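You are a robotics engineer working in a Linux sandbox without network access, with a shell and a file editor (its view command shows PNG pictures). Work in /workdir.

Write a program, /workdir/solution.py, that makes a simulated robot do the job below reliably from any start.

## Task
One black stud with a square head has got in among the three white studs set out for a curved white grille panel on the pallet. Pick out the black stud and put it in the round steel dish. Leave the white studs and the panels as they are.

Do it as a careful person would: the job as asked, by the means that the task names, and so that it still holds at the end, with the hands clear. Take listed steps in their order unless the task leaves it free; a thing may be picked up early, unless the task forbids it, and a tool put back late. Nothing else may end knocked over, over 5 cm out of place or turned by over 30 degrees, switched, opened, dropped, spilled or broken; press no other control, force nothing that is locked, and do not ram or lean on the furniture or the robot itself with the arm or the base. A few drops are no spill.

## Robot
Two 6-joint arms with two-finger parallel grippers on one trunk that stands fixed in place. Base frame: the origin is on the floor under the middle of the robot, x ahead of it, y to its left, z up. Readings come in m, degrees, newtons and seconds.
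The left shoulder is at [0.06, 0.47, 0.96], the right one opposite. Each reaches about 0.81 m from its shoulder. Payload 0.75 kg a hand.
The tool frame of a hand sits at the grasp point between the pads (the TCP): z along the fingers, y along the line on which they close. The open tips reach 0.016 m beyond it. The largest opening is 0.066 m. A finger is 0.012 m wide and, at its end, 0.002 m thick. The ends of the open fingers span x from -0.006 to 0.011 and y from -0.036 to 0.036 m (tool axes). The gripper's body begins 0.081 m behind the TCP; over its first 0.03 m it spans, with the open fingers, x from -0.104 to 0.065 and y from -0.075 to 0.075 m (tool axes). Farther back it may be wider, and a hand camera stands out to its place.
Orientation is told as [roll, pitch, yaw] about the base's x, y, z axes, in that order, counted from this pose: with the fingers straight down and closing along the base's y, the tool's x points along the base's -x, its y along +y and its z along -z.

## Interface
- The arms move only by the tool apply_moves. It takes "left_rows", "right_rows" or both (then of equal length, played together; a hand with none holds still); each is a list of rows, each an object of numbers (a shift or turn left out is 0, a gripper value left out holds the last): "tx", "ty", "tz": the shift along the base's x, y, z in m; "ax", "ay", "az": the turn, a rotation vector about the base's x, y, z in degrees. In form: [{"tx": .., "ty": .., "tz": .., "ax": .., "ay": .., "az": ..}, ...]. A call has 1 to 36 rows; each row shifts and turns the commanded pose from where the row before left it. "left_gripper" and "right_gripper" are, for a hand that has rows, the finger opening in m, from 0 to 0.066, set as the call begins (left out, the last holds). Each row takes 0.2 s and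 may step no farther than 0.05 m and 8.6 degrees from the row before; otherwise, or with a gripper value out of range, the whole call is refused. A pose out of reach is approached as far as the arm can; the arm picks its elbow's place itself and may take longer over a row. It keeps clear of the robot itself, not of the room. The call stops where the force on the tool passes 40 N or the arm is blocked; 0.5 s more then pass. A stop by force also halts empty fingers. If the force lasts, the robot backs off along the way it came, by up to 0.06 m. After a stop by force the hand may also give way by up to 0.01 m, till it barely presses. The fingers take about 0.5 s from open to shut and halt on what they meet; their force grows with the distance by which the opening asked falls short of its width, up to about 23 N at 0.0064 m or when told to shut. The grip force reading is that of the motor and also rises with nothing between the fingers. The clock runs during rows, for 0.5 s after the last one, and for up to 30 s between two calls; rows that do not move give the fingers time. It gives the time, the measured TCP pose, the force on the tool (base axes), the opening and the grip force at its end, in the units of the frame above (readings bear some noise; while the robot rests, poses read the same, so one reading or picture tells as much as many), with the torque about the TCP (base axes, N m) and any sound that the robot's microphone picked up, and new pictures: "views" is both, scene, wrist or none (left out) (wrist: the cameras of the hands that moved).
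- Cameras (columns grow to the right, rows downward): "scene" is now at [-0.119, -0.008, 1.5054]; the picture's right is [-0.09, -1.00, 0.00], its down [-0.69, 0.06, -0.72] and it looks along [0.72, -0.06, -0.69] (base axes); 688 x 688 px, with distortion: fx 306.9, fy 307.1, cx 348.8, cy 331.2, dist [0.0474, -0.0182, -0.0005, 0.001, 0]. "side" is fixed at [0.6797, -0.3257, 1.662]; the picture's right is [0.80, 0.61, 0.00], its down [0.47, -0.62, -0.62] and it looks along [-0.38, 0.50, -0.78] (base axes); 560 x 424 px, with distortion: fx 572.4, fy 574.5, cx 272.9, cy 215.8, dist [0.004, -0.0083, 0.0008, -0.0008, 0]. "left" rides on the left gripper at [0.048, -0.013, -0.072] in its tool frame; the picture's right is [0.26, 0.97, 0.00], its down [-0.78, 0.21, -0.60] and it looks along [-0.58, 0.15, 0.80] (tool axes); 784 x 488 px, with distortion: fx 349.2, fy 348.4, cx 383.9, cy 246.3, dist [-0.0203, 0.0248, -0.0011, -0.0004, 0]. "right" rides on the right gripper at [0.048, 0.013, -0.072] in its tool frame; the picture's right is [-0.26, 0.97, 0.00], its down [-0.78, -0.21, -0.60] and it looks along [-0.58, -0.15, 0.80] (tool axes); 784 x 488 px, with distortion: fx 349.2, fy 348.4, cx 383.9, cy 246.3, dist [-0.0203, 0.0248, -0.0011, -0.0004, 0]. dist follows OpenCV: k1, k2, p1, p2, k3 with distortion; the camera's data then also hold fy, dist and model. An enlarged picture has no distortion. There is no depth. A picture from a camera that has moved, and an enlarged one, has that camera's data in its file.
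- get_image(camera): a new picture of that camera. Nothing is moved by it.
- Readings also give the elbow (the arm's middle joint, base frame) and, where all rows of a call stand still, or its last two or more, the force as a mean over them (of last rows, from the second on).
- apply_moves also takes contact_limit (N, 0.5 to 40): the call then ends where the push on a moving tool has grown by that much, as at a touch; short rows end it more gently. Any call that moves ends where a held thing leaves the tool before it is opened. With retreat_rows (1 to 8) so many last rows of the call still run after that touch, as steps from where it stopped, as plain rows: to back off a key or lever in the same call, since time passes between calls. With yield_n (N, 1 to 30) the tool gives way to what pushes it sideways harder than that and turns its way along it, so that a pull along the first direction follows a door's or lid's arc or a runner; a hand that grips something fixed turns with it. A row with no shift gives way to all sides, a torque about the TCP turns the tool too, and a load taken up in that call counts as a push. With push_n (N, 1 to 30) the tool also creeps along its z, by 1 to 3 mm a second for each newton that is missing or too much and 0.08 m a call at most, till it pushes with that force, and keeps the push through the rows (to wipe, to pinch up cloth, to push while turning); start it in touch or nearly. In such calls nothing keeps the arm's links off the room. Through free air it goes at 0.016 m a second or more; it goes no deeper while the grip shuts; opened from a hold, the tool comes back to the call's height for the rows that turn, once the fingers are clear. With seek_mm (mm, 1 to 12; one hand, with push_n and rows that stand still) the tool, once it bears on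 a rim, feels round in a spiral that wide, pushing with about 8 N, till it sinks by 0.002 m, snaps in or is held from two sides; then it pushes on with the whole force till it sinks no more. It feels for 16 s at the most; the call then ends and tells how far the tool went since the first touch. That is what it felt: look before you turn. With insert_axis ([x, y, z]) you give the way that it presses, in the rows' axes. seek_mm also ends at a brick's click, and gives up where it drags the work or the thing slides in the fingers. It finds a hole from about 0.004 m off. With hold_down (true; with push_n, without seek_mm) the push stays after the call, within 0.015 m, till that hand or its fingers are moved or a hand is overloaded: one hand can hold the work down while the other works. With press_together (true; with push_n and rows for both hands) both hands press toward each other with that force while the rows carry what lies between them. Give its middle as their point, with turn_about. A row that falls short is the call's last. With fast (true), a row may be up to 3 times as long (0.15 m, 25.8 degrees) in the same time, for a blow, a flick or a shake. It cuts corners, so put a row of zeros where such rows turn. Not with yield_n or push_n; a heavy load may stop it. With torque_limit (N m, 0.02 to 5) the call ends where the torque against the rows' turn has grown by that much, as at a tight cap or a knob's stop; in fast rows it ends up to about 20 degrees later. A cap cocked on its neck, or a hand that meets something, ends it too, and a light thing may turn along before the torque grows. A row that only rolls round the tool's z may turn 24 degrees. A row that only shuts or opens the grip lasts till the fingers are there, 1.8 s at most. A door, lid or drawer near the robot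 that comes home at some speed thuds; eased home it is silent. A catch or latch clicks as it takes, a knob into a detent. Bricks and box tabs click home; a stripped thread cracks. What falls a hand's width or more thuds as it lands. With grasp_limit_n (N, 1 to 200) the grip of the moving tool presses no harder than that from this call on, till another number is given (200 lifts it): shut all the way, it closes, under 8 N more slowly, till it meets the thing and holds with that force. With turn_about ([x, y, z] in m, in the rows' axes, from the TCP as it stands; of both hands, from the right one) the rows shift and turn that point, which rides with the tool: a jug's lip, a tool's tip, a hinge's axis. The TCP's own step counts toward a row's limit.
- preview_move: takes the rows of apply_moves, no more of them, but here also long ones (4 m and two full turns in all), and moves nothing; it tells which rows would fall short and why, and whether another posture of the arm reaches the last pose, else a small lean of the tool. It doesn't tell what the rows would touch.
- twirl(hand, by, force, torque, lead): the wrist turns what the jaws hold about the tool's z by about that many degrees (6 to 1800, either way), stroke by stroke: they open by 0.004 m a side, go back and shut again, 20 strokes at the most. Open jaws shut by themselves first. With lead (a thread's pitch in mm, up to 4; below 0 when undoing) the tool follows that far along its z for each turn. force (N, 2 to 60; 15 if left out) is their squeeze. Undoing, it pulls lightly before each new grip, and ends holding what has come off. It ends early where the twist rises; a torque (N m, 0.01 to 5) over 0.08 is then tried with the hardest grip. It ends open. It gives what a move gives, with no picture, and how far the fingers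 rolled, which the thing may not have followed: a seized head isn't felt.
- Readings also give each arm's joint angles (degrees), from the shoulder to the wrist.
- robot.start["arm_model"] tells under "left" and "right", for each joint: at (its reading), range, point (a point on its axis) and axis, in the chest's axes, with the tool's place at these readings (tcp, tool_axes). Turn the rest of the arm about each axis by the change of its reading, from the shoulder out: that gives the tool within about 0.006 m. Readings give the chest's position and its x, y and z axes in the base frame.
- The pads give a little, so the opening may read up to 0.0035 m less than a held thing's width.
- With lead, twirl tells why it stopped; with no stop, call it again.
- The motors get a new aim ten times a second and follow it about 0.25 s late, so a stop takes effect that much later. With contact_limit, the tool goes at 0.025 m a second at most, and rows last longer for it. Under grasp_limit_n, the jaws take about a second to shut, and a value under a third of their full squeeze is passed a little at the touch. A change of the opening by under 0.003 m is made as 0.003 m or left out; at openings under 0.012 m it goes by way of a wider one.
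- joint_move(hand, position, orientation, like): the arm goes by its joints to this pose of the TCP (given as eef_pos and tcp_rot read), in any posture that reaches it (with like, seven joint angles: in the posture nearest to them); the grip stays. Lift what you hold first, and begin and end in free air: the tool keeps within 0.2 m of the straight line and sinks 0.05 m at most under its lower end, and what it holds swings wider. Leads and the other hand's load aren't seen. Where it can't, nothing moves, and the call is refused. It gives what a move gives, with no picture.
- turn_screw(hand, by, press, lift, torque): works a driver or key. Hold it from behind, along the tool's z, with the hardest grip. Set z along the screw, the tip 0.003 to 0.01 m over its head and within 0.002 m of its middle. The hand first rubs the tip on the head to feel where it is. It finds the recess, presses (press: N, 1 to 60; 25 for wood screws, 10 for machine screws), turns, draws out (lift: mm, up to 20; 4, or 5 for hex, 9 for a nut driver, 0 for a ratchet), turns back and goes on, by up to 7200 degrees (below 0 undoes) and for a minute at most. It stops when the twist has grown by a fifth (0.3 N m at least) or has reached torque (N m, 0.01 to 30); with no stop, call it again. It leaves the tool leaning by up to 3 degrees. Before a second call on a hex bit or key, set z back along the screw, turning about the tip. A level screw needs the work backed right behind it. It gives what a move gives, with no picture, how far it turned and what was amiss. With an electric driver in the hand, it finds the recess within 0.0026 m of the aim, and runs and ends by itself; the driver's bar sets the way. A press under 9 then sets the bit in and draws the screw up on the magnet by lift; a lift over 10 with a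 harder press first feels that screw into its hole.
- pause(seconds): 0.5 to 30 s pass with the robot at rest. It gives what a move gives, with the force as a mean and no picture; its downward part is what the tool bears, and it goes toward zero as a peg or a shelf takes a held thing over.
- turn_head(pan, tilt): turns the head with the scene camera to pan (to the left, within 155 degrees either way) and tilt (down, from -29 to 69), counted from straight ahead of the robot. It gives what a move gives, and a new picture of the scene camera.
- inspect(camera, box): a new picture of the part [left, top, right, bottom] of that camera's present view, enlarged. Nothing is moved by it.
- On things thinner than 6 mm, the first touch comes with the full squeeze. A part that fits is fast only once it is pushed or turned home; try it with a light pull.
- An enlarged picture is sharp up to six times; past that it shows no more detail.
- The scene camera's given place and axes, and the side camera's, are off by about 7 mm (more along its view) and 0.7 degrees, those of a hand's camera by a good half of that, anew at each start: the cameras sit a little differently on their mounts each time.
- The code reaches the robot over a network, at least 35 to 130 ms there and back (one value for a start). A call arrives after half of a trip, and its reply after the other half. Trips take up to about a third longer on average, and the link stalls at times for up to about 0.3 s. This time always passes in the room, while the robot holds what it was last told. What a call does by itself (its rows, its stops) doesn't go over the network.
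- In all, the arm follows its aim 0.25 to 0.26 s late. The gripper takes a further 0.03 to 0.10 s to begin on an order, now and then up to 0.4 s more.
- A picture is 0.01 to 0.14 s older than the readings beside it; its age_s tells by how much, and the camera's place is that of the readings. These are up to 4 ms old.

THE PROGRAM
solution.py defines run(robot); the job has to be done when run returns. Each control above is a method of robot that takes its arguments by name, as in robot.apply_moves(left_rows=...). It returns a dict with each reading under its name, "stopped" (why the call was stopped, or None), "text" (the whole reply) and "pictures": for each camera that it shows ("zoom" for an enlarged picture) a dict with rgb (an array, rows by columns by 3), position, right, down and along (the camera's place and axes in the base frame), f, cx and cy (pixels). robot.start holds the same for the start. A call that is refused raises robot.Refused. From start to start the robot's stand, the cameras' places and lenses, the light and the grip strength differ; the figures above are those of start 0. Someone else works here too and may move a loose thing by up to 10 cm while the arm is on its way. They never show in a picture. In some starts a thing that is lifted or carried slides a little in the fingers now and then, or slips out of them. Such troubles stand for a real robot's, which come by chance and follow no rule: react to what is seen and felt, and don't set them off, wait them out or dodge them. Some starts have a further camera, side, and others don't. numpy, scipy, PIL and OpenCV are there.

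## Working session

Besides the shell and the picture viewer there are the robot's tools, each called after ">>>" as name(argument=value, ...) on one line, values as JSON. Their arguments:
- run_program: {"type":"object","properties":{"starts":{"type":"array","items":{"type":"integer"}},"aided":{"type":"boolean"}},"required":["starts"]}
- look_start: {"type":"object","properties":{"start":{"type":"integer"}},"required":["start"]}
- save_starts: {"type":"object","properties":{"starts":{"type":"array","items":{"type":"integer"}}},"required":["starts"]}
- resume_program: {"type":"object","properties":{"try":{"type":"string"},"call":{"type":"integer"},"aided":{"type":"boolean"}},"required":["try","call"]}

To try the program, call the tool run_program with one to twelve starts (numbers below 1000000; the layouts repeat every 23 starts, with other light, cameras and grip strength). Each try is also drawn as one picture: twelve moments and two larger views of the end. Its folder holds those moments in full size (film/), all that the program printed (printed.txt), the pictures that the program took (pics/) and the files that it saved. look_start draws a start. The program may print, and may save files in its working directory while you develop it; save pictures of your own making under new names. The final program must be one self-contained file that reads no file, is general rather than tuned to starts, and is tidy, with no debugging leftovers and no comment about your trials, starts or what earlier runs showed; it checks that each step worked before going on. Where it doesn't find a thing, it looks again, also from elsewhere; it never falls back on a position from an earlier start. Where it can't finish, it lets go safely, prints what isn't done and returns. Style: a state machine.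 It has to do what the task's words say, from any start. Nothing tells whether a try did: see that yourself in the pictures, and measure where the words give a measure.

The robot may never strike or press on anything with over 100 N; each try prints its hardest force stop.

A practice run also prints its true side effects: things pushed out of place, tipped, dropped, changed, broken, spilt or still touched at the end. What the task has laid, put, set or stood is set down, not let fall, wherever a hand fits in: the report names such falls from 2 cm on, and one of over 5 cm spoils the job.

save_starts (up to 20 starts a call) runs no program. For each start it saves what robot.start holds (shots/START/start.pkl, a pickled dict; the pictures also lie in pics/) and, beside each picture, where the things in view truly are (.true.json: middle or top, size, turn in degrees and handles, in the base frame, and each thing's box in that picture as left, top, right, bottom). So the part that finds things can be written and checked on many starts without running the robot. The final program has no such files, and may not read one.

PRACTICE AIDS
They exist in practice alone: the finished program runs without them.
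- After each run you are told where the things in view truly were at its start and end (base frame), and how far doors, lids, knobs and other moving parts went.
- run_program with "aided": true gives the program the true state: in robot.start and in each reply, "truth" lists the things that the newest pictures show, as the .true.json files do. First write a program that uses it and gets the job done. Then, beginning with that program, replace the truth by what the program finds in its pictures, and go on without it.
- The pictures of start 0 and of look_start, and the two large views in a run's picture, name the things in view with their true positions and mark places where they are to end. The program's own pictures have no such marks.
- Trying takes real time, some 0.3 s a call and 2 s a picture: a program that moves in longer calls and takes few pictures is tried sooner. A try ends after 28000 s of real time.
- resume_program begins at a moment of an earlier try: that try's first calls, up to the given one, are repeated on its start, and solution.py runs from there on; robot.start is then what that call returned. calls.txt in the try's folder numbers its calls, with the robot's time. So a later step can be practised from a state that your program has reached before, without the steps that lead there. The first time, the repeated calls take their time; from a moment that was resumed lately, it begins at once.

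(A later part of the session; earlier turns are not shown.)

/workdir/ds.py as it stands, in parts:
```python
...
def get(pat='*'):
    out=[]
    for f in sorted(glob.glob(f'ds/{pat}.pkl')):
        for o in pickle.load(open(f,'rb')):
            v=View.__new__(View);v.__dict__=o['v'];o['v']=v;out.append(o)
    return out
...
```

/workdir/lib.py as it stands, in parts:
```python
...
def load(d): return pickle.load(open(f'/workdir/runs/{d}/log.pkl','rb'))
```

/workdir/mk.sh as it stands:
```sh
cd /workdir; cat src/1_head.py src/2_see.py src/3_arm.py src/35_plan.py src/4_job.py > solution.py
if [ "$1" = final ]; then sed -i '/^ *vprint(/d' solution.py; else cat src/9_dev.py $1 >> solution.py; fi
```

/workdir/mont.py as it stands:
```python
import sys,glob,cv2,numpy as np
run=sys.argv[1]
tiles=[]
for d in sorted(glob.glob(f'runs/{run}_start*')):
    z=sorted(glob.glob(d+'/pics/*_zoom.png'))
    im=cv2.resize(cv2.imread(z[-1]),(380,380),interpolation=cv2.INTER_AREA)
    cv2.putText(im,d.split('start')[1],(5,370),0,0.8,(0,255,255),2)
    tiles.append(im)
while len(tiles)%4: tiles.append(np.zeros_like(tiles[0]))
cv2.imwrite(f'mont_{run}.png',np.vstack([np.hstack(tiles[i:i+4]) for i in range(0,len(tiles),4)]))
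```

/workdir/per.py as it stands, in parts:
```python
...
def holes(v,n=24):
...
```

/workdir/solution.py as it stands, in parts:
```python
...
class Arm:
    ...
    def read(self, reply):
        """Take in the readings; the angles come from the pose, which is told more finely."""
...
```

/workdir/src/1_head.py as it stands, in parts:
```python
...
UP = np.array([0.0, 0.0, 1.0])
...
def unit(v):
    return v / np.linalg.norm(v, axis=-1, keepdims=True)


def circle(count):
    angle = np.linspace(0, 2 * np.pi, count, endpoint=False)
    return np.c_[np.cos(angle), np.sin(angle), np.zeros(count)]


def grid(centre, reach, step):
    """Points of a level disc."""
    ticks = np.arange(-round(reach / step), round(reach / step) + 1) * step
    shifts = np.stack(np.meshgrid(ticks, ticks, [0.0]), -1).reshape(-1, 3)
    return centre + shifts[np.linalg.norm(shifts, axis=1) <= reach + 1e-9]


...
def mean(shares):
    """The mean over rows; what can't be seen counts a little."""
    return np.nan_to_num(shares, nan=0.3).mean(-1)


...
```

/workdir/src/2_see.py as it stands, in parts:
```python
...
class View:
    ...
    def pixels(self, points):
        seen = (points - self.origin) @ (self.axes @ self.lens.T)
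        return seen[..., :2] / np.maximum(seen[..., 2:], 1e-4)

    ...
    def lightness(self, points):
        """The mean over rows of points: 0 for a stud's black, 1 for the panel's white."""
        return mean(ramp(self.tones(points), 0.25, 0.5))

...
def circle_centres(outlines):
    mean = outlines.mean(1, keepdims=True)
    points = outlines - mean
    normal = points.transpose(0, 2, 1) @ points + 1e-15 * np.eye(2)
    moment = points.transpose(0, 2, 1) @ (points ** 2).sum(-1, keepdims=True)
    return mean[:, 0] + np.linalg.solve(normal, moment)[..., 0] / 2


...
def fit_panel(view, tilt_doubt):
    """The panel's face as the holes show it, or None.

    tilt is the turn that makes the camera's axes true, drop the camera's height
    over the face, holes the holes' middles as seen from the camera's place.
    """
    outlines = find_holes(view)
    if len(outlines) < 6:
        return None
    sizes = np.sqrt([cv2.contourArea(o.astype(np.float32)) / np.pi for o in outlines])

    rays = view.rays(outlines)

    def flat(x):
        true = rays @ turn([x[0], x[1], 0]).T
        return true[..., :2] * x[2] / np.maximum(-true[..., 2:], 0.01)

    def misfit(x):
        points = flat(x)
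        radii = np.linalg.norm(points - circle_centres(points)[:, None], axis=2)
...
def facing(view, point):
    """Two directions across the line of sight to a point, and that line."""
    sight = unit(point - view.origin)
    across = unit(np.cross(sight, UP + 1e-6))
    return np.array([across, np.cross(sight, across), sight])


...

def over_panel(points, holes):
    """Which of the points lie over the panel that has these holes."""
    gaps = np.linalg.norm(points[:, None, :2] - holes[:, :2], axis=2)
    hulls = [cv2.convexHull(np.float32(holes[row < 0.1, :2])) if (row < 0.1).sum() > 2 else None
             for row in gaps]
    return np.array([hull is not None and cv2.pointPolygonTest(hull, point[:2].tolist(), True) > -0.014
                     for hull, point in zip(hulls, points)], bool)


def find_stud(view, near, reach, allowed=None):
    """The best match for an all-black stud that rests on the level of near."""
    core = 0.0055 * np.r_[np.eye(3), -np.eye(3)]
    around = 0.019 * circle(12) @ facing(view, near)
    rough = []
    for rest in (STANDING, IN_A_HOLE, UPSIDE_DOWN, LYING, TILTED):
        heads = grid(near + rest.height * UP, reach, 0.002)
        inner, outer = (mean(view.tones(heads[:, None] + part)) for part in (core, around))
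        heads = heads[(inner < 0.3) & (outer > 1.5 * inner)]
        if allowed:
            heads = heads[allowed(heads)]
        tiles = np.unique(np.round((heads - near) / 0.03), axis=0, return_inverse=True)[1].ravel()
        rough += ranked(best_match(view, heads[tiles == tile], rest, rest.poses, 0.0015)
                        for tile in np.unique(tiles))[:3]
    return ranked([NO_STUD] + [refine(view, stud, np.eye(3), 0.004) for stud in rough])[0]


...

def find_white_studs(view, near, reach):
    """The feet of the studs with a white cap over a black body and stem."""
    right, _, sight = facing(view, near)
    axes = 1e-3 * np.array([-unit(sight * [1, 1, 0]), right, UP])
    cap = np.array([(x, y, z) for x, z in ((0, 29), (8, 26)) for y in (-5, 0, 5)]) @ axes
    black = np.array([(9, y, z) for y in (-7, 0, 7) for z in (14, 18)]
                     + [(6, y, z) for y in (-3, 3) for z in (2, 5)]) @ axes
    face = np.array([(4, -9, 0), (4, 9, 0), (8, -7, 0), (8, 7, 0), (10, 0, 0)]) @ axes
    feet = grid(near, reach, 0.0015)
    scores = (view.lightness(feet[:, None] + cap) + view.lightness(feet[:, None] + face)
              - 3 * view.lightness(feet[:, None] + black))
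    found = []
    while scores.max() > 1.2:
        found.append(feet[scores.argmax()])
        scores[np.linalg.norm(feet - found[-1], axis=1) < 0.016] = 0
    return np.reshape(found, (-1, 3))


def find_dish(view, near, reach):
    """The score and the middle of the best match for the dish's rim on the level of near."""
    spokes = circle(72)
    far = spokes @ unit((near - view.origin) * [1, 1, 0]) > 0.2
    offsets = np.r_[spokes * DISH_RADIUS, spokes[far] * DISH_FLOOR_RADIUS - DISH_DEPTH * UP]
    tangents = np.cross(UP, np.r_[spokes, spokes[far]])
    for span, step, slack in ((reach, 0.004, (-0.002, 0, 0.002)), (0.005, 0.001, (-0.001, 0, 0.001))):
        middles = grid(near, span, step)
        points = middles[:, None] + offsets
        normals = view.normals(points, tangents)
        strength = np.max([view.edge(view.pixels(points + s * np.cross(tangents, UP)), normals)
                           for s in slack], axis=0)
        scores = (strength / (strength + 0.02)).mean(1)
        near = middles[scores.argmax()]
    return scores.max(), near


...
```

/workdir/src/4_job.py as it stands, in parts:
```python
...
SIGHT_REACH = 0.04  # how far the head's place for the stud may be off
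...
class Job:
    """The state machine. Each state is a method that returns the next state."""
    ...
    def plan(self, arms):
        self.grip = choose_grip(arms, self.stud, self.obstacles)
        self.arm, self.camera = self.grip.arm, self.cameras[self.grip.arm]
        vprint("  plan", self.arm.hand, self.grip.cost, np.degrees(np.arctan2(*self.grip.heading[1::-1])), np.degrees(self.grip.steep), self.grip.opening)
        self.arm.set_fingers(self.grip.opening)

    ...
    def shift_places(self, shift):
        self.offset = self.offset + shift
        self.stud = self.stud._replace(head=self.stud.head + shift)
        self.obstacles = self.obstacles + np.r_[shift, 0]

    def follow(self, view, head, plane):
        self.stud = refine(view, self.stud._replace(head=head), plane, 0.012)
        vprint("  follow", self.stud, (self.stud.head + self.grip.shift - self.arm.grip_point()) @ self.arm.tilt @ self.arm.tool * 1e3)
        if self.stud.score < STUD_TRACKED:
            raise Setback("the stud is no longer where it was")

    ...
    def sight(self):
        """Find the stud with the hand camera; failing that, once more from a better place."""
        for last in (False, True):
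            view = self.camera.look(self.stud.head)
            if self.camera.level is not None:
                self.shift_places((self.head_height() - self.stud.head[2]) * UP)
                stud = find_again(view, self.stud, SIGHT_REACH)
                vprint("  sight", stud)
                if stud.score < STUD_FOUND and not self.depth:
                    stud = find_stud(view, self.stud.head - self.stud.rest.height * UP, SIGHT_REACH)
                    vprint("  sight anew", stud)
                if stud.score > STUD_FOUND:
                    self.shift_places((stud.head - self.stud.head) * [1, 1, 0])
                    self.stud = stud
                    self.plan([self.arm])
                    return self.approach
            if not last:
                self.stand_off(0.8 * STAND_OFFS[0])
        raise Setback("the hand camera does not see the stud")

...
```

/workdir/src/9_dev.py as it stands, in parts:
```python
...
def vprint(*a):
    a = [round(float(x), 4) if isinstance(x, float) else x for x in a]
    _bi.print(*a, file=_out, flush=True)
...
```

View /workdir/mont_024.png

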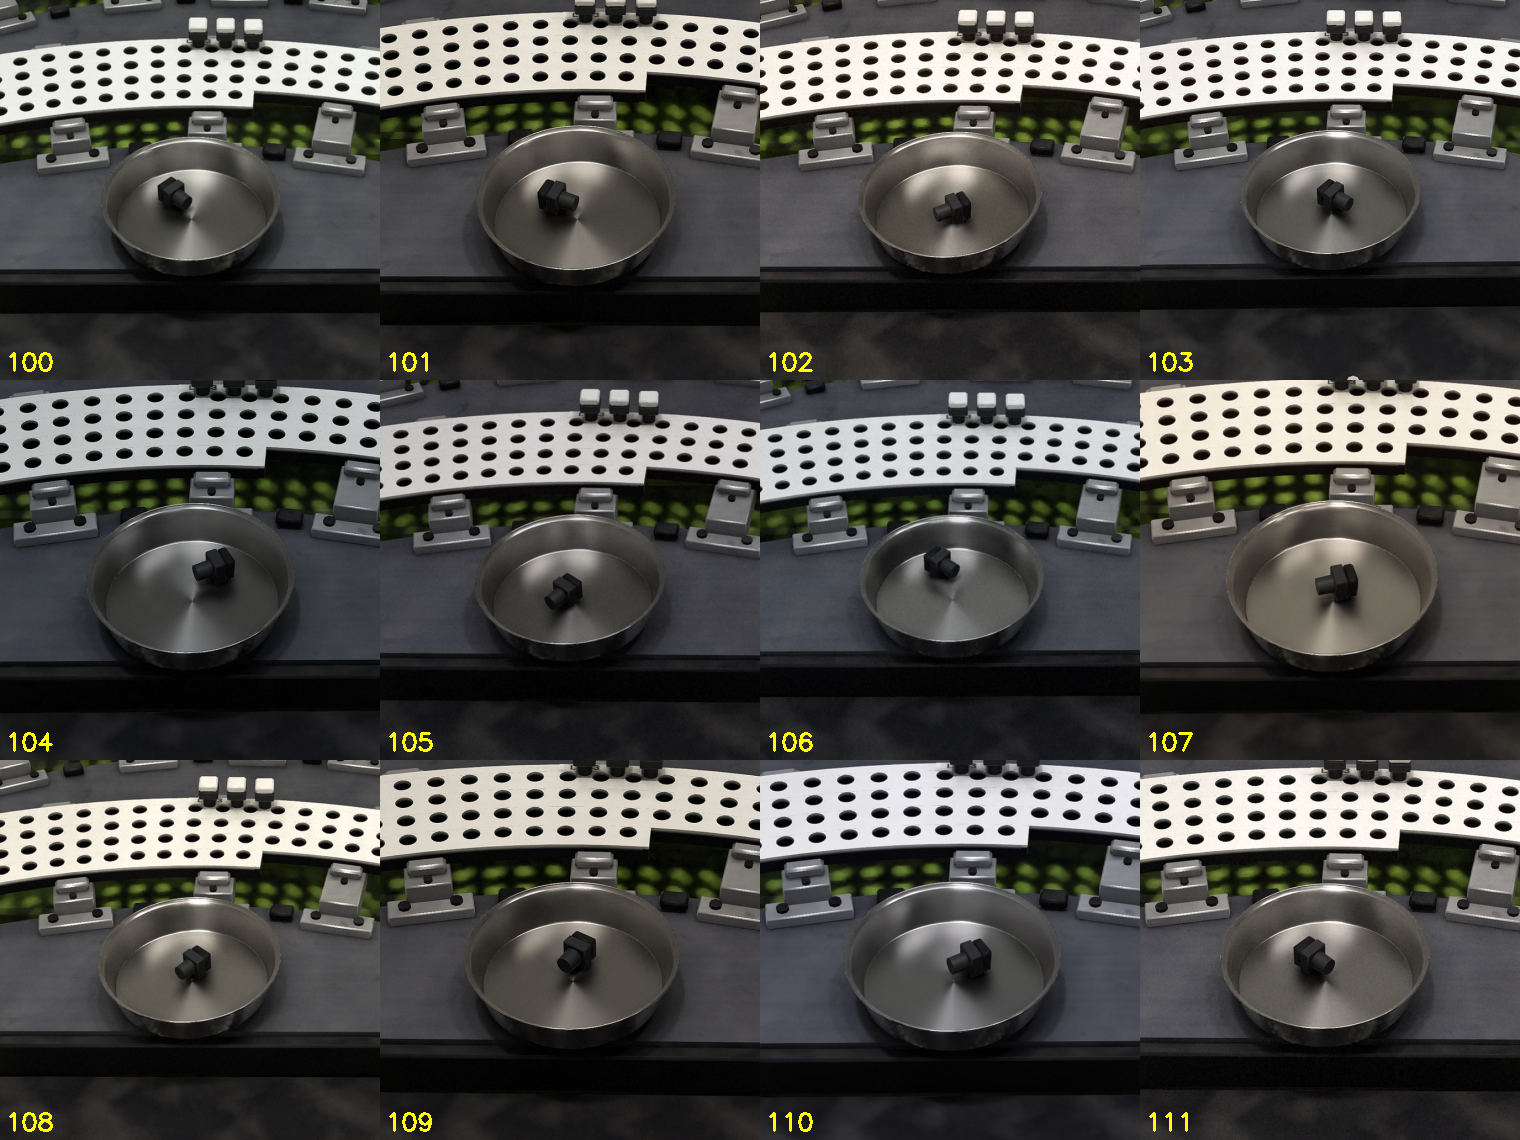

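```bash
cd /workdir && cat lib.py ds.py | head -120; ls runs | sed 's/_start.*//' | sort | uniq -c | tail -12; grep -l SETBACK runs/0{1[0-9],2[0-3]}_*/verbose.txt | xargs grep -H SETBACK | cut -c1-150 | head -70
```

```text
import pickle,glob,time
exec(open('/workdir/src/1_head.py').read()+open('/workdir/src/2_see.py').read())
from mont import mont
from common import rot_of
np.set_printoptions(suppress=True,linewidth=220)
def draw_stud(v,st,size=240,g=.6):
    im=cv2.cvtColor((255*np.clip(np.nan_to_num(v.grey,nan=128)/255,0,1)**g).astype(np.uint8),cv2.COLOR_GRAY2BGR)
    u=v.pixels(st.head);k=size/(v.lens[0,0]*.06/np.linalg.norm(st.head-v.origin))
    A=np.array([[k,0,size/2-k*u[0]],[0,k,size/2-k*u[1]]]);im=cv2.warpAffine(im,A,(size,size))
    for s in posed_solids(st.rest,st.pose):
        h=cv2.convexHull(np.float32((v.pixels(s+st.head)-u)*k+size/2))
        cv2.polylines(im,[np.int32(h*16)],True,(0,0,255),1,cv2.LINE_AA,4)
    cv2.putText(im,f'{st.score:.2f} {st.rest.name} {np.round(st.pose).astype(int)}',(2,12),0,.45,(0,200,255));return im

def pic(r):
    p=dict(list(r['pictures'].values())[0])
    if p['rgb'].ndim<3: p['rgb']=cv2.imdecode(p['rgb'],1)
    return p
def load(d): return pickle.load(open(f'/workdir/runs/{d}/log.pkl','rb'))
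# dataset of corrected views
from lib import *
import os,sys
from multiprocessing import Pool
def do(d):
    f=f'ds/{d}.pkl'
    if os.path.exists(f):return
    log=load(d);out=[];sh={};tilt={};lev={};arm=None;tr=None;shut=False;k_=0
    for i,(n,k,r) in enumerate(log):
        if 'left_eef_pos' in r:arm=r
        for t in r.get('truth',[]):
            if t['name']=='grille stud' and t is r['truth'][0]:tr=t
        for h in('left','right'):
            if k.get(h+'_gripper') is not None: shut=k[h+'_gripper']==0
        if n!='inspect' or shut or tr is None or tr['centre'][2]<.962:continue
        h=k['camera']
        if h=='scene':
            if log[i-1][0]!='turn_head':continue
            v=View(pic(r));P=fit_panel(v,.003)
            if not P:continue
            v.axes=P.tilt@v.axes;out.append(dict(d=d,i=i,kind='head',v=v,level=v.origin[2]-P.drop,holes=P.holes+v.origin,tr=tr));k_=0;continue
        tcp=np.array(arm[h+'_eef_pos']);T=rot_of(arm,h);g=arm[h+'_finger_gap']
        share,s=fit_fingers(View(pic(log[i-1][2])),tcp,T,g)
        if share>.5:sh.setdefault(h,[]).append(s)
        v=View(pic(r));P=fit_panel(v,.1) if k_<3 else None
        if P:tilt[h]=P.tilt
        if h not in tilt:continue
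        v.axes=tilt[h]@v.axes;v.origin=tcp+tilt[h]@(v.origin+T@np.median(sh.get(h,[np.zeros(3)]),axis=0)-tcp)
        if P:lev[h]=v.origin[2]-P.drop
        hide_fingers(v,tcp,tilt[h]@T,g)
        out.append(dict(d=d,i=i,kind=k_,v=v,level=lev[h],holes=P and P.holes+v.origin,tr=tr));k_+=1
    for o in out:
        o['v']={a:b for a,b in o['v'].__dict__.items() if a!='slopes'}
    pickle.dump(out,open(f,'wb'))
def get(pat='*'):
    out=[]
    for f in sorted(glob.glob(f'ds/{pat}.pkl')):
        for o in pickle.load(open(f,'rb')):
            v=View.__new__(View);v.__dict__=o['v'];o['v']=v;out.append(o)
    return out
if __name__=='__main__':
    os.makedirs('ds',exist_ok=True)
    Pool(os.cpu_count()).map(do,[d[5:] for p in sys.argv[1:] for d in glob.glob('runs/'+p+'_*')])
      1 013
      3 014
     12 015
     12 016
      8 017
     10 018
      4 019
     10 020
     12 021
     12 022
     10 023
     12 024
runs/015_start15/verbose.txt:SETBACK sight: the hand camera does not see the stud
runs/015_start15/verbose.txt:SETBACK lower: no floor felt
runs/015_start16/verbose.txt:SETBACK lift: stopped (left hand): the force on the tool passed its limit at 40 N (the readings are from after the stop);
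runs/015_start16/verbose.txt:SETBACK lift: the stud slipped out
runs/015_start16/verbose.txt:SETBACK align: the stud is no longer where it was
runs/015_start16/verbose.txt:SETBACK align: the stud is no longer where it was
runs/015_start19/verbose.txt:SETBACK lift: stopped (right hand): the force on the tool passed its limit at 40 N (the readings are from after the stop)
runs/015_start20/verbose.txt:SETBACK lift: stopped (left hand): the force on the tool passed its limit at 40 N (the readings are from after the stop);
runs/015_start20/verbose.txt:SETBACK lift: stopped (left hand): the force on the tool passed its limit at 40 N (the readings are from after the stop);
runs/015_start21/verbose.txt:SETBACK lift: stopped (left hand): the force on the tool passed its limit at 40 N (the readings are from after the stop);
runs/015_start6/verbose.txt:SETBACK lift: stopped (right hand): the force on the tool passed its limit at 40 N (the readings are from after the stop);
runs/016_start21/verbose.txt:SETBACK align: the stud is no longer where it was
runs/016_start21/verbose.txt:SETBACK reach: the stud is out of reach
runs/016_start21/verbose.txt:SETBACK reach: the stud is out of reach
runs/016_start21/verbose.txt:SETBACK reach: the stud is out of reach
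runs/016_start21/verbose.txt:SETBACK sight: the hand camera does not see the stud
runs/016_start21/verbose.txt:SETBACK sight: the hand camera does not see the stud
runs/016_start21/verbose.txt:SETBACK reach: the stud is out of reach
runs/016_start21/verbose.txt:SETBACK reach: the stud is out of reach
runs/016_start21/verbose.txt:SETBACK reach: the stud is out of reach
runs/016_start28/verbose.txt:SETBACK sight: the hand camera does not see the stud
runs/017_start21/verbose.txt:SETBACK carry: stopped (left hand): the force on the tool passed its limit at 40 N (the readings are from after the stop)
runs/017_start30/verbose.txt:SETBACK lift: stopped (left hand): the force on the tool passed its limit at 40 N (the readings are from after the stop);
runs/018_start30/verbose.txt:SETBACK carry: stopped (left hand): the force on the tool passed its limit at 40 N (the readings are from after the stop)
runs/018_start31/verbose.txt:SETBACK carry: the fingers hold nothing
runs/018_start32/verbose.txt:SETBACK carry: the fingers hold nothing
runs/018_start32/verbose.txt:SETBACK reach: no hand can get at the stud
runs/018_start32/verbose.txt:SETBACK sight: the hand camera does not see the stud
runs/018_start32/verbose.txt:SETBACK reach: no hand can get at the stud
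runs/018_start32/verbose.txt:SETBACK reach: no hand can get at the stud
runs/018_start32/verbose.txt:SETBACK reach: no hand can get at the stud
runs/018_start32/verbose.txt:SETBACK reach: no hand can get at the stud
runs/018_start32/verbose.txt:SETBACK reach: no hand can get at the stud
runs/018_start33/verbose.txt:SETBACK carry: the fingers hold nothing
runs/018_start34/verbose.txt:SETBACK carry: the fingers hold nothing
runs/018_start35/verbose.txt:SETBACK carry: the fingers hold nothing
runs/018_start35/verbose.txt:SETBACK sight: the hand camera does not see the stud
runs/018_start35/verbose.txt:SETBACK sight: the hand camera does not see the stud
runs/018_start35/verbose.txt:SETBACK sight: the hand camera does not see the stud
runs/018_start35/verbose.txt:SETBACK sight: the hand camera does not see the stud
runs/018_start35/verbose.txt:SETBACK sight: the hand camera does not see the stud
runs/018_start35/verbose.txt:SETBACK sight: the hand camera does not see the stud
runs/018_start35/verbose.txt:SETBACK sight: the hand camera does not see the stud
runs/018_start36/verbose.txt:SETBACK carry: the fingers hold nothing
runs/018_start37/verbose.txt:SETBACK carry: the fingers hold nothing
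runs/018_start37/verbose.txt:SETBACK approach: the stud is no longer where it was
runs/018_start38/verbose.txt:SETBACK carry: the fingers hold nothing
runs/018_start38/verbose.txt:SETBACK reach: no hand can get at the stud
runs/018_start38/verbose.txt:SETBACK reach: no hand can get at the stud
runs/018_start38/verbose.txt:SETBACK reach: no hand can get at the stud
runs/018_start38/verbose.txt:SETBACK reach: no hand can get at the stud
runs/018_start38/verbose.txt:SETBACK reach: no hand can get at the stud
runs/018_start38/verbose.txt:SETBACK reach: no hand can get at the stud
runs/018_start38/verbose.txt:SETBACK reach: no hand can get at the stud
runs/018_start39/verbose.txt:SETBACK carry: the fingers hold nothing
runs/018_start39/verbose.txt:SETBACK reach: no hand can get at the stud
runs/018_start39/verbose.txt:SETBACK sight: the hand camera does not see the stud
runs/019_start40/verbose.txt:SETBACK carry: harness
runs/019_start41/verbose.txt:SETBACK search_by_hand: stopped (left hand): the force on the tool passed its limit at 40 N (the readings are from after 
runs/019_start41/verbose.txt:SETBACK clear_view: stopped (left hand): the force on the tool passed its limit at 40 N (the readings are from after the 
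runs/019_start41/verbose.txt:SETBACK carry: harness
runs/019_start42/verbose.txt:SETBACK carry: harness
runs/019_start43/verbose.txt:SETBACK carry: harness
runs/020_start32/verbose.txt:SETBACK carry: the fingers hold nothing
runs/020_start35/verbose.txt:SETBACK carry: the fingers hold nothing
runs/020_start39/verbose.txt:SETBACK carry: the fingers hold nothing
runs/020_start39/verbose.txt:SETBACK align: stopped (left hand): the force on the tool passed its limit at 40 N (the readings are from after the stop)
runs/020_start39/verbose.txt:SETBACK sight: the hand camera does not see the stud
runs/020_start39/verbose.txt:SETBACK sight: no hand can get at the stud
runs/020_start39/verbose.txt:SETBACK approach: stopped (left hand): the force on the tool passed its limit at 40 N (the readings are from after the st
```

```bash
cd /workdir && cat > mont24.py < mont.py && git status 2>/dev/null | head -1; ls src_v3; ls *.py; grep -rn "def mont" --include=*.py . 2>/dev/null | head
```

```text
1_head.py
2_see.py
35_plan.py
3_arm.py
4_job.py
9_dev.py
h_drop.py
a1.py
a10.py
a2.py
a3.py
a4.py
a5.py
a6.py
a7.py
a8.py
a9.py
b1.py
b2.py
b3.py
b4.py
b5.py
b6.py
b7.py
b8.py
c1.py
c2.py
c3.py
c4.py
c5.py
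c6.py
c7.py
c8.py
c9.py
common.py
ds.py
final_v4.py
kin.py
lib.py
mont.py
mont24.py
per.py
probe.py
show.py
solution.py
st.py
t1.py
t10.py
t11.py
t12.py
t2.py
t3.py
t4.py
t5.py
t6.py
t7.py
t8.py
t9.py
tr.py
```

```bash
cd /workdir && grep -hn "mont(" *.py | cut -c1-140 | head -5
cat > mont.py <<'E'
import cv2,numpy as np
def mont(ims,name,cols=4,size=None):
    h,w=ims[0].shape[:2]
    ims=[cv2.resize(i if i.ndim==3 else cv2.cvtColor(i,cv2.COLOR_GRAY2BGR),(w,h)) for i in ims]
    while len(ims)%cols: ims.append(np.zeros_like(ims[0]))
    cv2.imwrite(name,np.vstack([np.hstack(ims[i:i+cols]) for i in range(0,len(ims),cols)]))
E
sed -i "s/^exec(open/vprint=lambda *a:None\nexec(open/" lib.py; nproc; time python ds.py 016 017 020 021 022 023; ls ds | wc -l
cat > d1.py <<'E'
from ds import *
W=np.array([(0.654,0.029),(0.653,0.001),(0.651,-0.027)])-[0.558,0.029]
ims=[]
for o in get('02[0-3]*')+get('01[67]*'):
    if o['kind']!=0: continue
    log=load(o['d'])
    pan=next((t for n,k,r in log for t in r.get('truth',[]) if 'left-hand' in t['name']),None)
    v=o['v'];c=np.array(o['tr']['centre'])
    st=find_stud(v,np.r_[c[:2],o['level']],0.035)
    if st.score<.3: print(o['d'],o['i'],'nostud');continue
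    feet=find_white_studs(v,st.head-st.rest.height*UP,0.12)
    true=W+pan['centre'][:2]-c[:2]
    rel=(feet-st.head)[:,:2]
    err=np.linalg.norm(rel[:,None]-true,axis=2) if len(rel) else np.zeros((0,3))
    print(o['d'],o['i'],st.rest.name[:5],len(feet),np.round(err.min(1)*1e3))
    im=cv2.cvtColor(np.nan_to_num(v.grey,nan=128).astype(np.uint8),cv2.COLOR_GRAY2BGR)
    for f in feet: cv2.circle(im,tuple(np.int32(v.pixels(f))),6,(0,0,255),2)
    ims.append(cv2.resize(im,(300,300)))
mont(ims[::max(1,len(ims)//20)][:20],'d1.png',5)
E
python d1.py
```

```text
18:cv2.imwrite('m1.png',mont(ims,2))
21:cv2.imwrite('m1.png',mont(ims,4))
16:cv2.imwrite('m1.png',mont(ims,2))
34:cv2.imwrite('m1.png',mont(ims,2))
11:cv2.imwrite('m1.png',mont(ims,3))
2
102
020_start32 12 stand 3 [1. 1. 2.]
020_start35 12 stand 3 [3. 3. 5.]
020_start39 12 stand 3 [3. 3. 7.]
020_start44 12 stand 3 [2. 4. 4.]
020_start45 12 stand 4 [ 4.  2. 76.  3.]
020_start46 13 stand 3 [3. 2. 2.]
020_start47 13 stand 6 [76.  2.  2. 78. 40. 40.]
020_start48 12 stand 2 [2. 1.]
020_start49 13 stand 1 [1.]
020_start50 13 stand 3 [ 3.  2. 59.]
020_start50 45 corne 5 [ 6.  2.  3. 61. 91.]
020_start50 60 corne 5 [  4.   3.   3.  61. 132.]
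020_start50 76 corne 4 [ 3.  3.  3. 54.]
020_start50 91 corne 4 [ 3.  3.  4. 61.]
020_start50 107 corne 4 [ 3.  2.  1. 61.]
020_start50 122 corne 5 [ 4.  8.  3. 63. 91.]
020_start50 138 corne 4 [ 3.  3.  3. 54.]
021_start50 13 stand 3 [ 3.  2. 37.]
021_start50 41 stand 4 [ 4.  1.  3. 86.]
021_start51 13 stand 3 [3. 1. 2.]
021_start52 13 stand 2 [1. 1.]
021_start52 42 stand 3 [ 2.  1. 89.]
021_start53 13 stand 3 [1. 7. 2.]
021_start53 47 stand 5 [  1.   2.   4.  89. 125.]
021_start53 62 lying 6 [  6.   5.  92.   3.  15. 126.]
021_start54 12 stand 3 [2. 4. 5.]
021_start54 48 lying 6 [ 8.  9. 71. 95.  7. 74.]
021_start55 13 stand 3 [ 1.  1. 85.]
021_start55 48 stand 4 [ 2.  2.  6. 85.]
021_start56 13 stand 2 [2. 1.]
021_start56 42 corne 5 [ 1.  0.  3. 51. 80.]
021_start56 60 corne 3 [4. 3. 2.]
021_start56 82 corne 5 [10.  2.  2.  6. 53.]
021_start56 104 corne 3 [4. 3. 4.]
021_start56 127 corne 5 [ 5.  5.  4. 52. 12.]
021_start56 151 corne 5 [ 6.  7. 10. 51.  8.]
021_start56 175 corne 4 [ 9.  8.  9. 48.]
021_start57 12 stand 2 [2. 1.]
021_start57 30 stand 1 [4.]
021_start58 12 stand 3 [3. 1. 5.]
021_start58 28 lying 5 [  2. 131. 148.  82.  13.]
021_start58 56 upsid 6 [  8.  74. 125. 119. 149. 145.]
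021_start59 12 stand 4 [ 2. 39.  1.  2.]
021_start59 40 stand 2 [4. 3.]
021_start59 56 lying 5 [ 6.  5.  5. 84. 61.]
021_start60 12 stand 2 [4. 3.]
021_start60 40 stand 2 [3. 3.]
021_start61 12 stand 3 [2. 3. 5.]
021_start61 42 lying 5 [ 9.  8.  6. 69. 59.]
022_start53 13 stand 3 [1. 7. 2.]
022_start57 12 stand 2 [2. 1.]
022_start58 12 stand 3 [3. 4. 3.]
022_start59 12 stand 4 [ 2. 44.  2.  5.]
022_start62 12 stand 1 [2.]
022_start63 12 stand 2 [2. 1.]
022_start64 12 stand 3 [ 3.  1. 79.]
022_start65 12 stand 3 [2. 1. 1.]
022_start66 12 corne 4 [22. 26. 62. 56.]
022_start67 12 stand 3 [ 2.  4. 34.]
022_start68 12 stand 3 [2. 1. 2.]
022_start69 12 stand 4 [ 1.  1. 89. 74.]
022_start69 39 lying 4 [ 2.  3.  2. 43.]
023_start70 13 stand 3 [4. 2. 5.]
023_start71 12 stand 2 [2. 1.]
023_start71 43 upsid 4 [ 6. 41.  5.  4.]
023_start72 12 stand 3 [1. 1. 5.]
023_start72 42 stem  2 [ 1. 64.]
023_start73 13 stand 2 [3. 1.]
023_start73 42 lying 4 [ 7.  6.  8. 76.]
023_start74 13 stand 4 [ 3. 77. 79.  2.]
023_start74 43 lying 3 [5. 3. 2.]
023_start75 13 stand 3 [3. 2. 5.]
023_start75 44 lying 2 [ 5. 49.]
023_start76 13 stand 5 [ 1.  3. 76. 88.  5.]
023_start76 44 lying 5 [ 6.  7. 85. 14. 50.]
023_start77 13 stand 3 [2. 1. 2.]
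023_start77 43 upsid 7 [ 6. 90.  4. 82.  8. 88. 86.]
023_start77 60 lying 3 [7. 8. 5.]
023_start78 12 stand 2 [2. 2.]
023_start78 42 corne 7 [62. 29. 27. 21. 66. 49. 33.]
023_start78 65 stand 8 [ 4. 81.  4.  7. 85. 80. 61. 30.]
023_start79 13 stand 3 [ 3.  1. 79.]
016_start16 10 stand 2 [3. 1.]
016_start19 10 stand 2 [2. 1.]
016_start20 11 stand 2 [2. 4.]
016_start21 11 stand 2 [2. 5.]
016_start21 50 lying 4 [17. 15. 69. 85.]
016_start21 63 lying 5 [17. 15. 69. 70. 85.]
016_start22 11 stand 2 [2. 2.]
016_start23 10 stand 4 [ 1.  7.  3. 89.]
016_start24 11 stand 3 [4. 2. 4.]
016_start25 10 stand 3 [2. 1. 1.]
016_start26 10 stand 3 [ 1. 86.  5.]
016_start27 11 stand 2 [2. 3.]
016_start28 10 lying 2 [28. 30.]
016_start28 23 stand 2 [5. 1.]
016_start29 10 stand 4 [ 5.  4.  5. 91.]
017_start21 13 stand 6 [76. 92.  4.  4. 14.  9.]
017_start30 13 stand 3 [1. 1. 2.]
017_start31 12 stand 3 [5. 1. 5.]
017_start32 12 stand 3 [1. 1. 2.]
017_start33 13 stand 3 [3. 4. 7.]
017_start34 13 stand 2 [2. 1.]
017_start35 12 stand 3 [3. 3. 5.]
017_start36 13 stand 2 [2. 0.]
real	1m20.338s
user	1m38.958s
sys	0m5.187s
```

```bash
cd /workdir && cat > d2.py <<'E'
from ds import *
W=np.array([(0.654,0.029),(0.653,0.001),(0.651,-0.027)])-[0.558,0.029]
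def white_scores(view, feet):
    right, _, sight = facing(view, feet.reshape(-1,3).mean(0))
    axes = 1e-3 * np.array([-unit(sight * [1, 1, 0]), right, UP])
    cap = np.array([(x, y, z) for x, z in ((0, 29), (8, 26)) for y in (-5, 0, 5)]) @ axes
    black = np.array([(9, y, z) for y in (-7, 0, 7) for z in (14, 18)]
                     + [(6, y, z) for y in (-3, 3) for z in (2, 5)]) @ axes
    face = np.array([(4, -9, 0), (4, 9, 0), (8, -7, 0), (8, 7, 0), (10, 0, 0)]) @ axes
    return (view.lightness(feet[:, None] + cap) + view.lightness(feet[:, None] + face)
              - 3 * view.lightness(feet[:, None] + black))
import os
cache=pickle.load(open('d2.pkl','rb')) if os.path.exists('d2.pkl') else {}
for o in get('02[0-3]*')+get('01[67]*'):
    if o['kind']!=0: continue
    v=o['v'];c=np.array(o['tr']['centre']);key=(o['d'],o['i'])
    if key not in cache:
        log=load(o['d'])
        pan=next((t for n,k,r in log for t in r.get('truth',[]) if 'left-hand' in t['name']),None)
        st=find_stud(v,np.r_[c[:2],o['level']],0.035)
        cache[key]=(pan['centre'],st.head,st.rest.name)
    pc,head,name=cache[key]
    feet=np.c_[W+pc[:2]-c[:2]+head[:2],np.full(3,o['level'])]
    sh=grid(np.zeros(3),0.045,0.002)
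    sc=np.mean([white_scores(v,f+sh) for f in feet],axis=0)
    r=np.linalg.norm(sh,axis=1)
    print(o['d'],o['i'],name[:5],np.round(sh[sc.argmax()][:2]*1e3),'near %.2f far %.2f'%(sc[r<.012].max(),sc[r>.015].max()), '<<<' if sc[r<.012].max()<sc[r>.015].max()+.15 else '')
pickle.dump(cache,open('d2.pkl','wb'))
E
python d2.py | awk '{print}' | cut -c1-80
```

```text
020_start32 12 stand [2. 2.] near 1.30 far 0.88 
020_start35 12 stand [0. 2.] near 1.36 far 0.78 
020_start39 12 stand [ 0. -2.] near 1.31 far 0.74 
020_start44 12 stand [ 2. -2.] near 1.28 far 0.75 
020_start45 12 stand [ 0. -2.] near 1.30 far 0.81 
020_start46 13 stand [0. 0.] near 1.26 far 0.72 
020_start47 13 stand [-2.  2.] near 1.29 far 1.19 <<<
020_start48 12 stand [0. 2.] near 1.27 far 0.69 
020_start49 13 stand [0. 0.] near 1.14 far 0.68 
020_start50 13 stand [0. 0.] near 1.25 far 0.68 
020_start50 45 corne [-2.  2.] near 1.61 far 0.97 
020_start50 60 corne [-4.  0.] near 1.53 far 1.01 
020_start50 76 corne [-2.  2.] near 1.37 far 0.81 
020_start50 91 corne [-2.  0.] near 1.50 far 0.94 
020_start50 107 corne [-2.  0.] near 1.56 far 0.87 
020_start50 122 corne [-4.  2.] near 1.51 far 0.94 
020_start50 138 corne [0. 0.] near 1.45 far 0.92 
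021_start50 13 stand [ 0. -2.] near 1.23 far 0.68 
021_start50 41 stand [0. 0.] near 1.33 far 0.68 
021_start51 13 stand [0. 2.] near 1.31 far 0.75 
021_start52 13 stand [2. 0.] near 1.32 far 0.76 
021_start52 42 stand [0. 0.] near 1.35 far 0.88 
021_start53 13 stand [2. 0.] near 1.24 far 0.83 
021_start53 47 stand [0. 0.] near 1.33 far 0.79 
021_start53 62 lying [-2.  4.] near 1.35 far 0.91 
021_start54 12 stand [2. 4.] near 1.28 far 0.77 
021_start54 48 lying [-8.  0.] near 1.40 far 0.85 
021_start55 13 stand [2. 0.] near 1.28 far 0.86 
021_start55 48 stand [0. 2.] near 1.26 far 0.82 
021_start56 13 stand [0. 0.] near 1.25 far 0.73 
021_start56 42 corne [0. 2.] near 1.61 far 1.17 
021_start56 60 corne [0. 4.] near 1.64 far 1.02 
021_start56 82 corne [2. 4.] near 1.57 far 1.02 
021_start56 104 corne [0. 6.] near 1.62 far 1.12 
021_start56 127 corne [2. 6.] near 1.55 far 0.86 
021_start56 151 corne [2. 8.] near 1.35 far 1.02 
021_start56 175 corne [4. 8.] near 1.52 far 0.96 
021_start57 12 stand [2. 2.] near 1.34 far 0.69 
021_start57 30 stand [0. 0.] near 1.28 far 0.88 
021_start58 12 stand [2. 2.] near 1.35 far 0.68 
021_start58 28 lying [0. 4.] near 0.89 far 0.70 
021_start58 56 upsid [6. 4.] near 0.33 far 0.24 <<<
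021_start59 12 stand [0. 0.] near 1.27 far 0.79 
021_start59 40 stand [-2. -2.] near 1.29 far 0.91 
021_start59 56 lying [6. 0.] near 1.45 far 1.02 
021_start60 12 stand [-2.  0.] near 1.26 far 0.72 
021_start60 40 stand [-2.  0.] near 1.25 far 0.80 
021_start61 12 stand [ 0. -2.] near 1.32 far 0.69 
021_start61 42 lying [-6. -4.] near 1.54 far 0.90 
022_start53 13 stand [2. 0.] near 1.23 far 0.77 
022_start57 12 stand [0. 0.] near 1.30 far 0.70 
022_start58 12 stand [ 0. -2.] near 1.33 far 0.72 
022_start59 12 stand [ 0. -2.] near 1.25 far 0.80 
022_start62 12 stand [ 0. -2.] near 1.23 far 0.73 
022_start63 12 stand [0. 2.] near 1.25 far 0.90 
022_start64 12 stand [ 0. -2.] near 1.32 far 0.90 
022_start65 12 stand [0. 0.] near 1.27 far 0.70 
022_start66 12 corne [-22.  -4.] near 0.11 far 1.30 <<<
022_start67 12 stand [ 2. -2.] near 1.22 far 0.70 
022_start68 12 stand [2. 0.] near 1.46 far 0.85 
022_start69 12 stand [0. 0.] near 1.32 far 0.80 
022_start69 39 lying [-2.  0.] near 1.59 far 0.88 
023_start70 13 stand [ 0. -2.] near 1.33 far 0.72 
023_start71 12 stand [ 0. -2.] near 1.28 far 0.75 
023_start71 43 upsid [-2. -4.] near 1.24 far 0.79 
023_start72 12 stand [0. 2.] near 1.20 far 0.75 
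023_start72 42 stem  [-4.  4.] near 0.69 far 0.55 <<<
023_start73 13 stand [0. 0.] near 1.28 far 0.76 
023_start73 42 lying [ 0. -2.] near 1.34 far 0.85 
023_start74 13 stand [0. 2.] near 1.27 far 0.87 
023_start74 43 lying [2. 0.] near 1.52 far 0.78 
023_start75 13 stand [2. 2.] near 1.24 far 0.79 
023_start75 44 lying [-2.  4.] near 1.16 far 0.75 
023_start76 13 stand [0. 0.] near 1.26 far 0.68 
023_start76 44 lying [6. 0.] near 1.24 far 0.71 
023_start77 13 stand [0. 0.] near 1.37 far 0.86 
023_start77 43 upsid [2. 4.] near 1.32 far 0.84 
023_start77 60 lying [2. 4.] near 1.52 far 0.91 
023_start78 12 stand [ 0. -2.] near 1.27 far 0.66 
023_start78 42 corne [-22.  10.] near 0.29 far 1.28 <<<
023_start78 65 stand [ 0. -4.] near 1.21 far 0.81 
023_start79 13 stand [ 0. -2.] near 1.35 far 0.84 
016_start16 10 stand [ 0. -2.] near 1.22 far 0.73 
016_start19 10 stand [0. 2.] near 1.26 far 0.71 
016_start20 11 stand [ 0. -4.] near 1.18 far 0.77 
016_start21 11 stand [2. 0.] near 1.26 far 0.92 
016_start21 50 lying [-10. -12.] near 0.57 far 0.75 <<<
016_start21 63 lying [-10. -12.] near 0.58 far 0.75 <<<
016_start22 11 stand [ 0. -2.] near 1.24 far 0.76 
016_start23 10 stand [0. 0.] near 1.22 far 0.91 
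016_start24 11 stand [2. 0.] near 1.32 far 0.76 
016_start25 10 stand [ 0. -2.] near 1.29 far 0.80 
016_start26 10 stand [0. 2.] near 1.22 far 0.72 
016_start27 11 stand [-2.  0.] near 1.36 far 0.70 
016_start28 10 lying [-28.  -6.] near -0.20 far 1.27 <<<
016_start28 23 stand [0. 2.] near 1.30 far 0.65 
016_start29 10 stand [4. 2.] near 1.41 far 0.68 
017_start21 13 stand [-2. -2.] near 1.23 far 1.12 <<<
017_start30 13 stand [2. 0.] near 1.25 far 0.76 
017_start31 12 stand [2. 4.] near 1.37 far 0.68 
017_start32 12 stand [2. 2.] near 1.28 far 0.84 
017_start33 13 stand [ 0. -2.] near 1.27 far 0.87 
017_start34 13 stand [0. 2.] near 1.25 far 0.93 
017_start35 12 stand [0. 2.] near 1.37 far 0.75 
017_start36 13 stand [0. 0.] near 1.26 far 0.75 
```

```bash
cd /workdir && grep -h "in dish" runs/02[0-3]_*/verbose.txt | awk '{print $3}' | sort -n | awk '{printf "%s ", $1} END{print ""}'
cp -r src src_v4
python - <<'E'
import re
p='/workdir/src/2_see.py';s=open(p).read()
old=s[s.index('def find_white_studs'):s.index('def find_dish')]
new='''def rate_white_studs(view, feet):
    """How well a stud with a white cap over a black body and stem fits at each of these feet."""
    right, _, sight = facing(view, feet.mean(0))
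    axes = 1e-3 * np.array([-unit(sight * [1, 1, 0]), right, UP])
    cap = np.array([(x, y, z) for x, z in ((0, 29), (8, 26)) for y in (-5, 0, 5)]) @ axes
    black = np.array([(9, y, z) for y in (-7, 0, 7) for z in (14, 18)]
                     + [(6, y, z) for y in (-3, 3) for z in (2, 5)]) @ axes
    face = np.array([(4, -9, 0), (4, 9, 0), (8, -7, 0), (8, 7, 0), (10, 0, 0)]) @ axes
    return (view.lightness(feet[:, None] + cap) + view.lightness(feet[:, None] + face)
            - 3 * view.lightness(feet[:, None] + black))


def find_white_studs(view, near, reach):
    """The feet of the white studs on the level of near."""
    feet = grid(near, reach, 0.0015)
    scores = rate_white_studs(view, feet)
    found = []
    while scores.max() > 1.2:
        found.append(feet[scores.argmax()])
        scores[np.linalg.norm(feet - found[-1], axis=1) < 0.016] = 0
    return np.reshape(found, (-1, 3))


def match_white_studs(view, feet, guess, reach):
    """The shift that lays these feet on white studs: the guess, unless one is clearly better."""
    if len(feet) < 2:
        return guess
    shifts = grid(np.zeros(3), reach, 0.002)
    scores = np.mean([rate_white_studs(view, foot + shifts) for foot in feet], axis=0)
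    guessed = scores[np.linalg.norm(shifts - guess, axis=1) < 0.012].max(initial=0.0)
    vprint("  whites match", guess, guessed, shifts[scores.argmax()], scores.max())
    return shifts[scores.argmax()] if scores.max() > max(guessed + 0.3, 1.05) else guess


'''
s=s.replace(old,new)
old=s[s.index('def over_panel'):s.index('def find_stud')]
new='''def over_panel(points, holes):
    """Which of the points lie over the panel that has these holes."""
    def over(point):
        close = np.float32(holes[np.linalg.norm(holes[:, :2] - point, axis=1) < 0.1, :2])
        return (len(close) > 2
                and cv2.pointPolygonTest(cv2.convexHull(close), point.tolist(), True) > -0.014)

    return np.array([over(point) for point in points[:, :2]], bool)


'''
s=s.replace(old,new)
s=s.replace('''    for span, step, slack in ((reach, 0.004, (-0.002, 0, 0.002)), (0.005, 0.001, (-0.001, 0, 0.001))):
''','''    for span, step, slack in ((reach, 0.004, 0.002), (0.005, 0.001, 0.001)):
''').replace("for s in slack], axis=0)","for s in (-slack, 0, slack)], axis=0)")
s=s.replace('''    mean = outlines.mean(1, keepdims=True)
    points = outlines - mean
''','''    middles = outlines.mean(1, keepdims=True)
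    points = outlines - middles
''').replace("return mean[:, 0] + np","return middles[:, 0] + np")
s=s.replace('''for o in outlines])

    rays = view.rays''','''for o in outlines])
    rays = view.rays''')
open(p,'w').write(s)
p='/workdir/src/4_job.py';s=open(p).read()
s=s.replace('''                    self.shift_places((stud.head - self.stud.head) * [1, 1, 0])
                    self.stud = stud
                    self.plan([self.arm])
                    return self.approach
''','''                    self.accept_sighting(view, stud)
                    return self.approach
''')
s=s.replace('''    def follow(self, view, head, plane):''','''    def accept_sighting(self, view, stud):
        """Plan anew from the hand's view. The white studs tell if the black one has been moved."""
        guess = (stud.head - self.stud.head) * [1, 1, 0]
        feet = self.white_feet + self.offset
        self.shift_places(match_white_studs(view, feet, guess, SIGHT_REACH))
        self.stud = stud
        self.plan([self.arm])

    def follow(self, view, head, plane):''')
open(p,'w').write(s)
E
cat > src/h_off.py <<'E'

# ---- dev harness: the head's place for the stud alone is wrong, as after a small nudge
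_note = Job.note_stud
def note_stud(self, stud, depth):
    if not getattr(self, '_off', False):
        self._off = True
        rng = np.random.default_rng(int(abs(self.robot.start['pictures']['scene']['position'][0]) * 1e7))
        a = rng.uniform(0, 2 * np.pi)
        d = 0.025 * np.array([-abs(np.cos(a)) * 0.5, np.sin(a), 0]); d *= 0.025 / np.linalg.norm(d)
        vprint('HARNESS', d)
        stud = stud._replace(head=stud.head + d)
    _note(self, stud, depth)
Job.note_stud = note_stud
E
sh mk.sh src/h_off.py; python -c "import ast;ast.parse(open('solution.py').read())"
```

```text
0.116517015 0.12317226 0.14106481 0.14434148 0.15263878 0.15285778 0.15382913 0.15546353 0.1555582 0.15804802 0.16054432 0.16151036 0.16355765 0.16379707 0.16509844 0.1663143 0.16741648 0.17939858 0.18810059 0.19092226 0.19593005 0.20334707 0.20613486 0.20648041 0.20755748 0.21120434 0.2202399 0.22062203 0.22404203 0.22537845 0.23015061 0.25052658 0.25075436 0.26741502 0.71935093 0.72958267 0.7370518 0.7376814 0.73788786 0.74207604 0.74251425 0.7439147 0.7445703 0.74558467 0.74596834 0.74803215 0.74804384 0.74849194 0.7490627 0.7491682 0.7496528 0.75078404 0.7507881 0.75109 0.75130343 0.75436527 0.7627942 0.76740754 0.77016574 0.7709958 0.7736069 0.7742091 0.7759427 0.77693665 0.7799868 0.78421265 0.7866957 0.7940529 0.80108607 0.8022508 0.8025266 0.8029172 0.8052093 0.8058711 0.8072088 0.8076399 0.80805206 0.8084408 0.81091005 0.81375104 0.8154379 0.81705874 0.8186607 0.81929636 0.8201489 0.82185495 0.8264702 0.8300537 0.8314531 0.8324563 0.8325933 0.8326062 0.8340284 0.8340882 0.83439475 0.835836 0.83706087 0.8370796 0.8411034 0.8427341 0.8471395 0.848997 0.84933114 0.8500002 0.8511322 0.85235536 0.85646665 0.8572116 0.8574419 0.8596958 0.8617781 0.8619582 0.86407465 0.864648 0.8659546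 0.86737895 0.86827415 0.8704794 0.8741899 0.87585664 0.87993795 0.88384426 0.88497424 0.88586646 0.8884949 0.8918859 0.8946524 0.90533555 0.90710825 0.9210602 0.9263755 0.92703086 0.9276674 0.9357828 0.9479286 0.96649045 0.97641575 
```

>>> run_program(starts=[80,81,82,83,84,85], aided=true)

```text
start 80: the program ran to its end; ended at 55 s after 45 calls; force stops 0; side effects: none; picture: runs/025_start80/film.png
truly, at the start (base frame, m): grille stud middle [0.663, -0.003, 0.974], turned -90.0 degrees; steel parts dish middle [0.48, 0.03, 0.941], turned -90.0 degrees; left-hand grille panel middle [0.608, 0.029, 0.953], turned -90.0 degrees
truly, at the end (base frame, m): grille stud middle [0.488, 0.03, 0.943], turned -146.0 degrees; steel parts dish middle [0.48, 0.03, 0.941], turned -90.0 degrees
Done: the black stud is in the dish.

start 81: the program ran to its end; ended at 61 s after 53 calls; force stops 0; side effects: none; picture: runs/025_start81/film.png
truly, at the start (base frame, m): grille stud middle [0.613, -0.003, 0.974], turned -90.0 degrees; steel parts dish middle [0.43, 0.03, 0.941], turned -90.0 degrees; left-hand grille panel middle [0.558, 0.029, 0.953], turned -90.0 degrees; grille stud middle [0.654, 0.029, 0.974], turned -90.0 degrees; grille stud middle [0.651, -0.027, 0.974], turned -90.0 degrees; grille stud middle [0.653, 0.001, 0.974], turned -90.0 degrees
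truly, at the end (base frame, m): grille stud middle [0.452, 0.026, 0.943], turned -125.0 degrees; steel parts dish middle [0.43, 0.03, 0.941], turned -90.0 degrees
Done: the black stud is in the dish.

start 82: the program ran to its end; ended at 58 s after 50 calls; force stops 0; side effects: none; picture: runs/025_start82/film.png
truly, at the start (base frame, m): grille stud middle [0.663, 0.047, 0.974], turned -90.0 degrees; steel parts dish middle [0.48, 0.08, 0.941], turned -90.0 degrees; left-hand grille panel middle [0.608, 0.079, 0.953], turned -90.0 degrees
truly, at the end (base frame, m): grille stud middle [0.49, 0.07, 0.943], turned -117.0 degrees; steel parts dish middle [0.48, 0.08, 0.941], turned -90.0 degrees
Done: the black stud is in the dish.

start 83: the program ran to its end; ended at 57 s after 46 calls; force stops 0; side effects: none; picture: runs/025_start83/film.png
truly, at the start (base frame, m): grille stud middle [0.663, -0.003, 0.974], turned -90.0 degrees; steel parts dish middle [0.48, 0.03, 0.941], turned -90.0 degrees; left-hand grille panel middle [0.608, 0.029, 0.953], turned -90.0 degrees
truly, at the end (base frame, m): grille stud middle [0.489, 0.037, 0.943], turned -27.0 degrees; steel parts dish middle [0.48, 0.03, 0.941], turned -90.0 degrees
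Done: the black stud is in the dish.

start 84: the program ran to its end; ended at 58 s after 47 calls; force stops 0; side effects: none; picture: runs/025_start84/film.png
truly, at the start (base frame, m): grille stud middle [0.613, -0.003, 0.974], turned -90.0 degrees; steel parts dish middle [0.43, 0.03, 0.941], turned -90.0 degrees; left-hand grille panel middle [0.558, 0.029, 0.953], turned -90.0 degrees; grille stud middle [0.651, -0.027, 0.974], turned -90.0 degrees; grille stud middle [0.654, 0.029, 0.974], turned -90.0 degrees; grille stud middle [0.653, 0.001, 0.974], turned -90.0 degrees
truly, at the end (base frame, m): grille stud middle [0.446, 0.034, 0.943], turned -40.0 degrees; steel parts dish middle [0.43, 0.03, 0.941], turned -90.0 degrees
Done: the black stud is in the dish.

start 85: the program ran to its end; ended at 59 s after 47 calls; force stops 0; side effects: none; picture: runs/025_start85/film.png
truly, at the start (base frame, m): grille stud middle [0.663, 0.047, 0.974], turned -90.0 degrees; steel parts dish middle [0.48, 0.08, 0.941], turned -90.0 degrees; left-hand grille panel middle [0.608, 0.079, 0.953], turned -90.0 degrees
truly, at the end (base frame, m): grille stud middle [0.49, 0.077, 0.943], turned -125.0 degrees; steel parts dish middle [0.48, 0.08, 0.941], turned -90.0 degrees
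Done: the black stud is in the dish.
```

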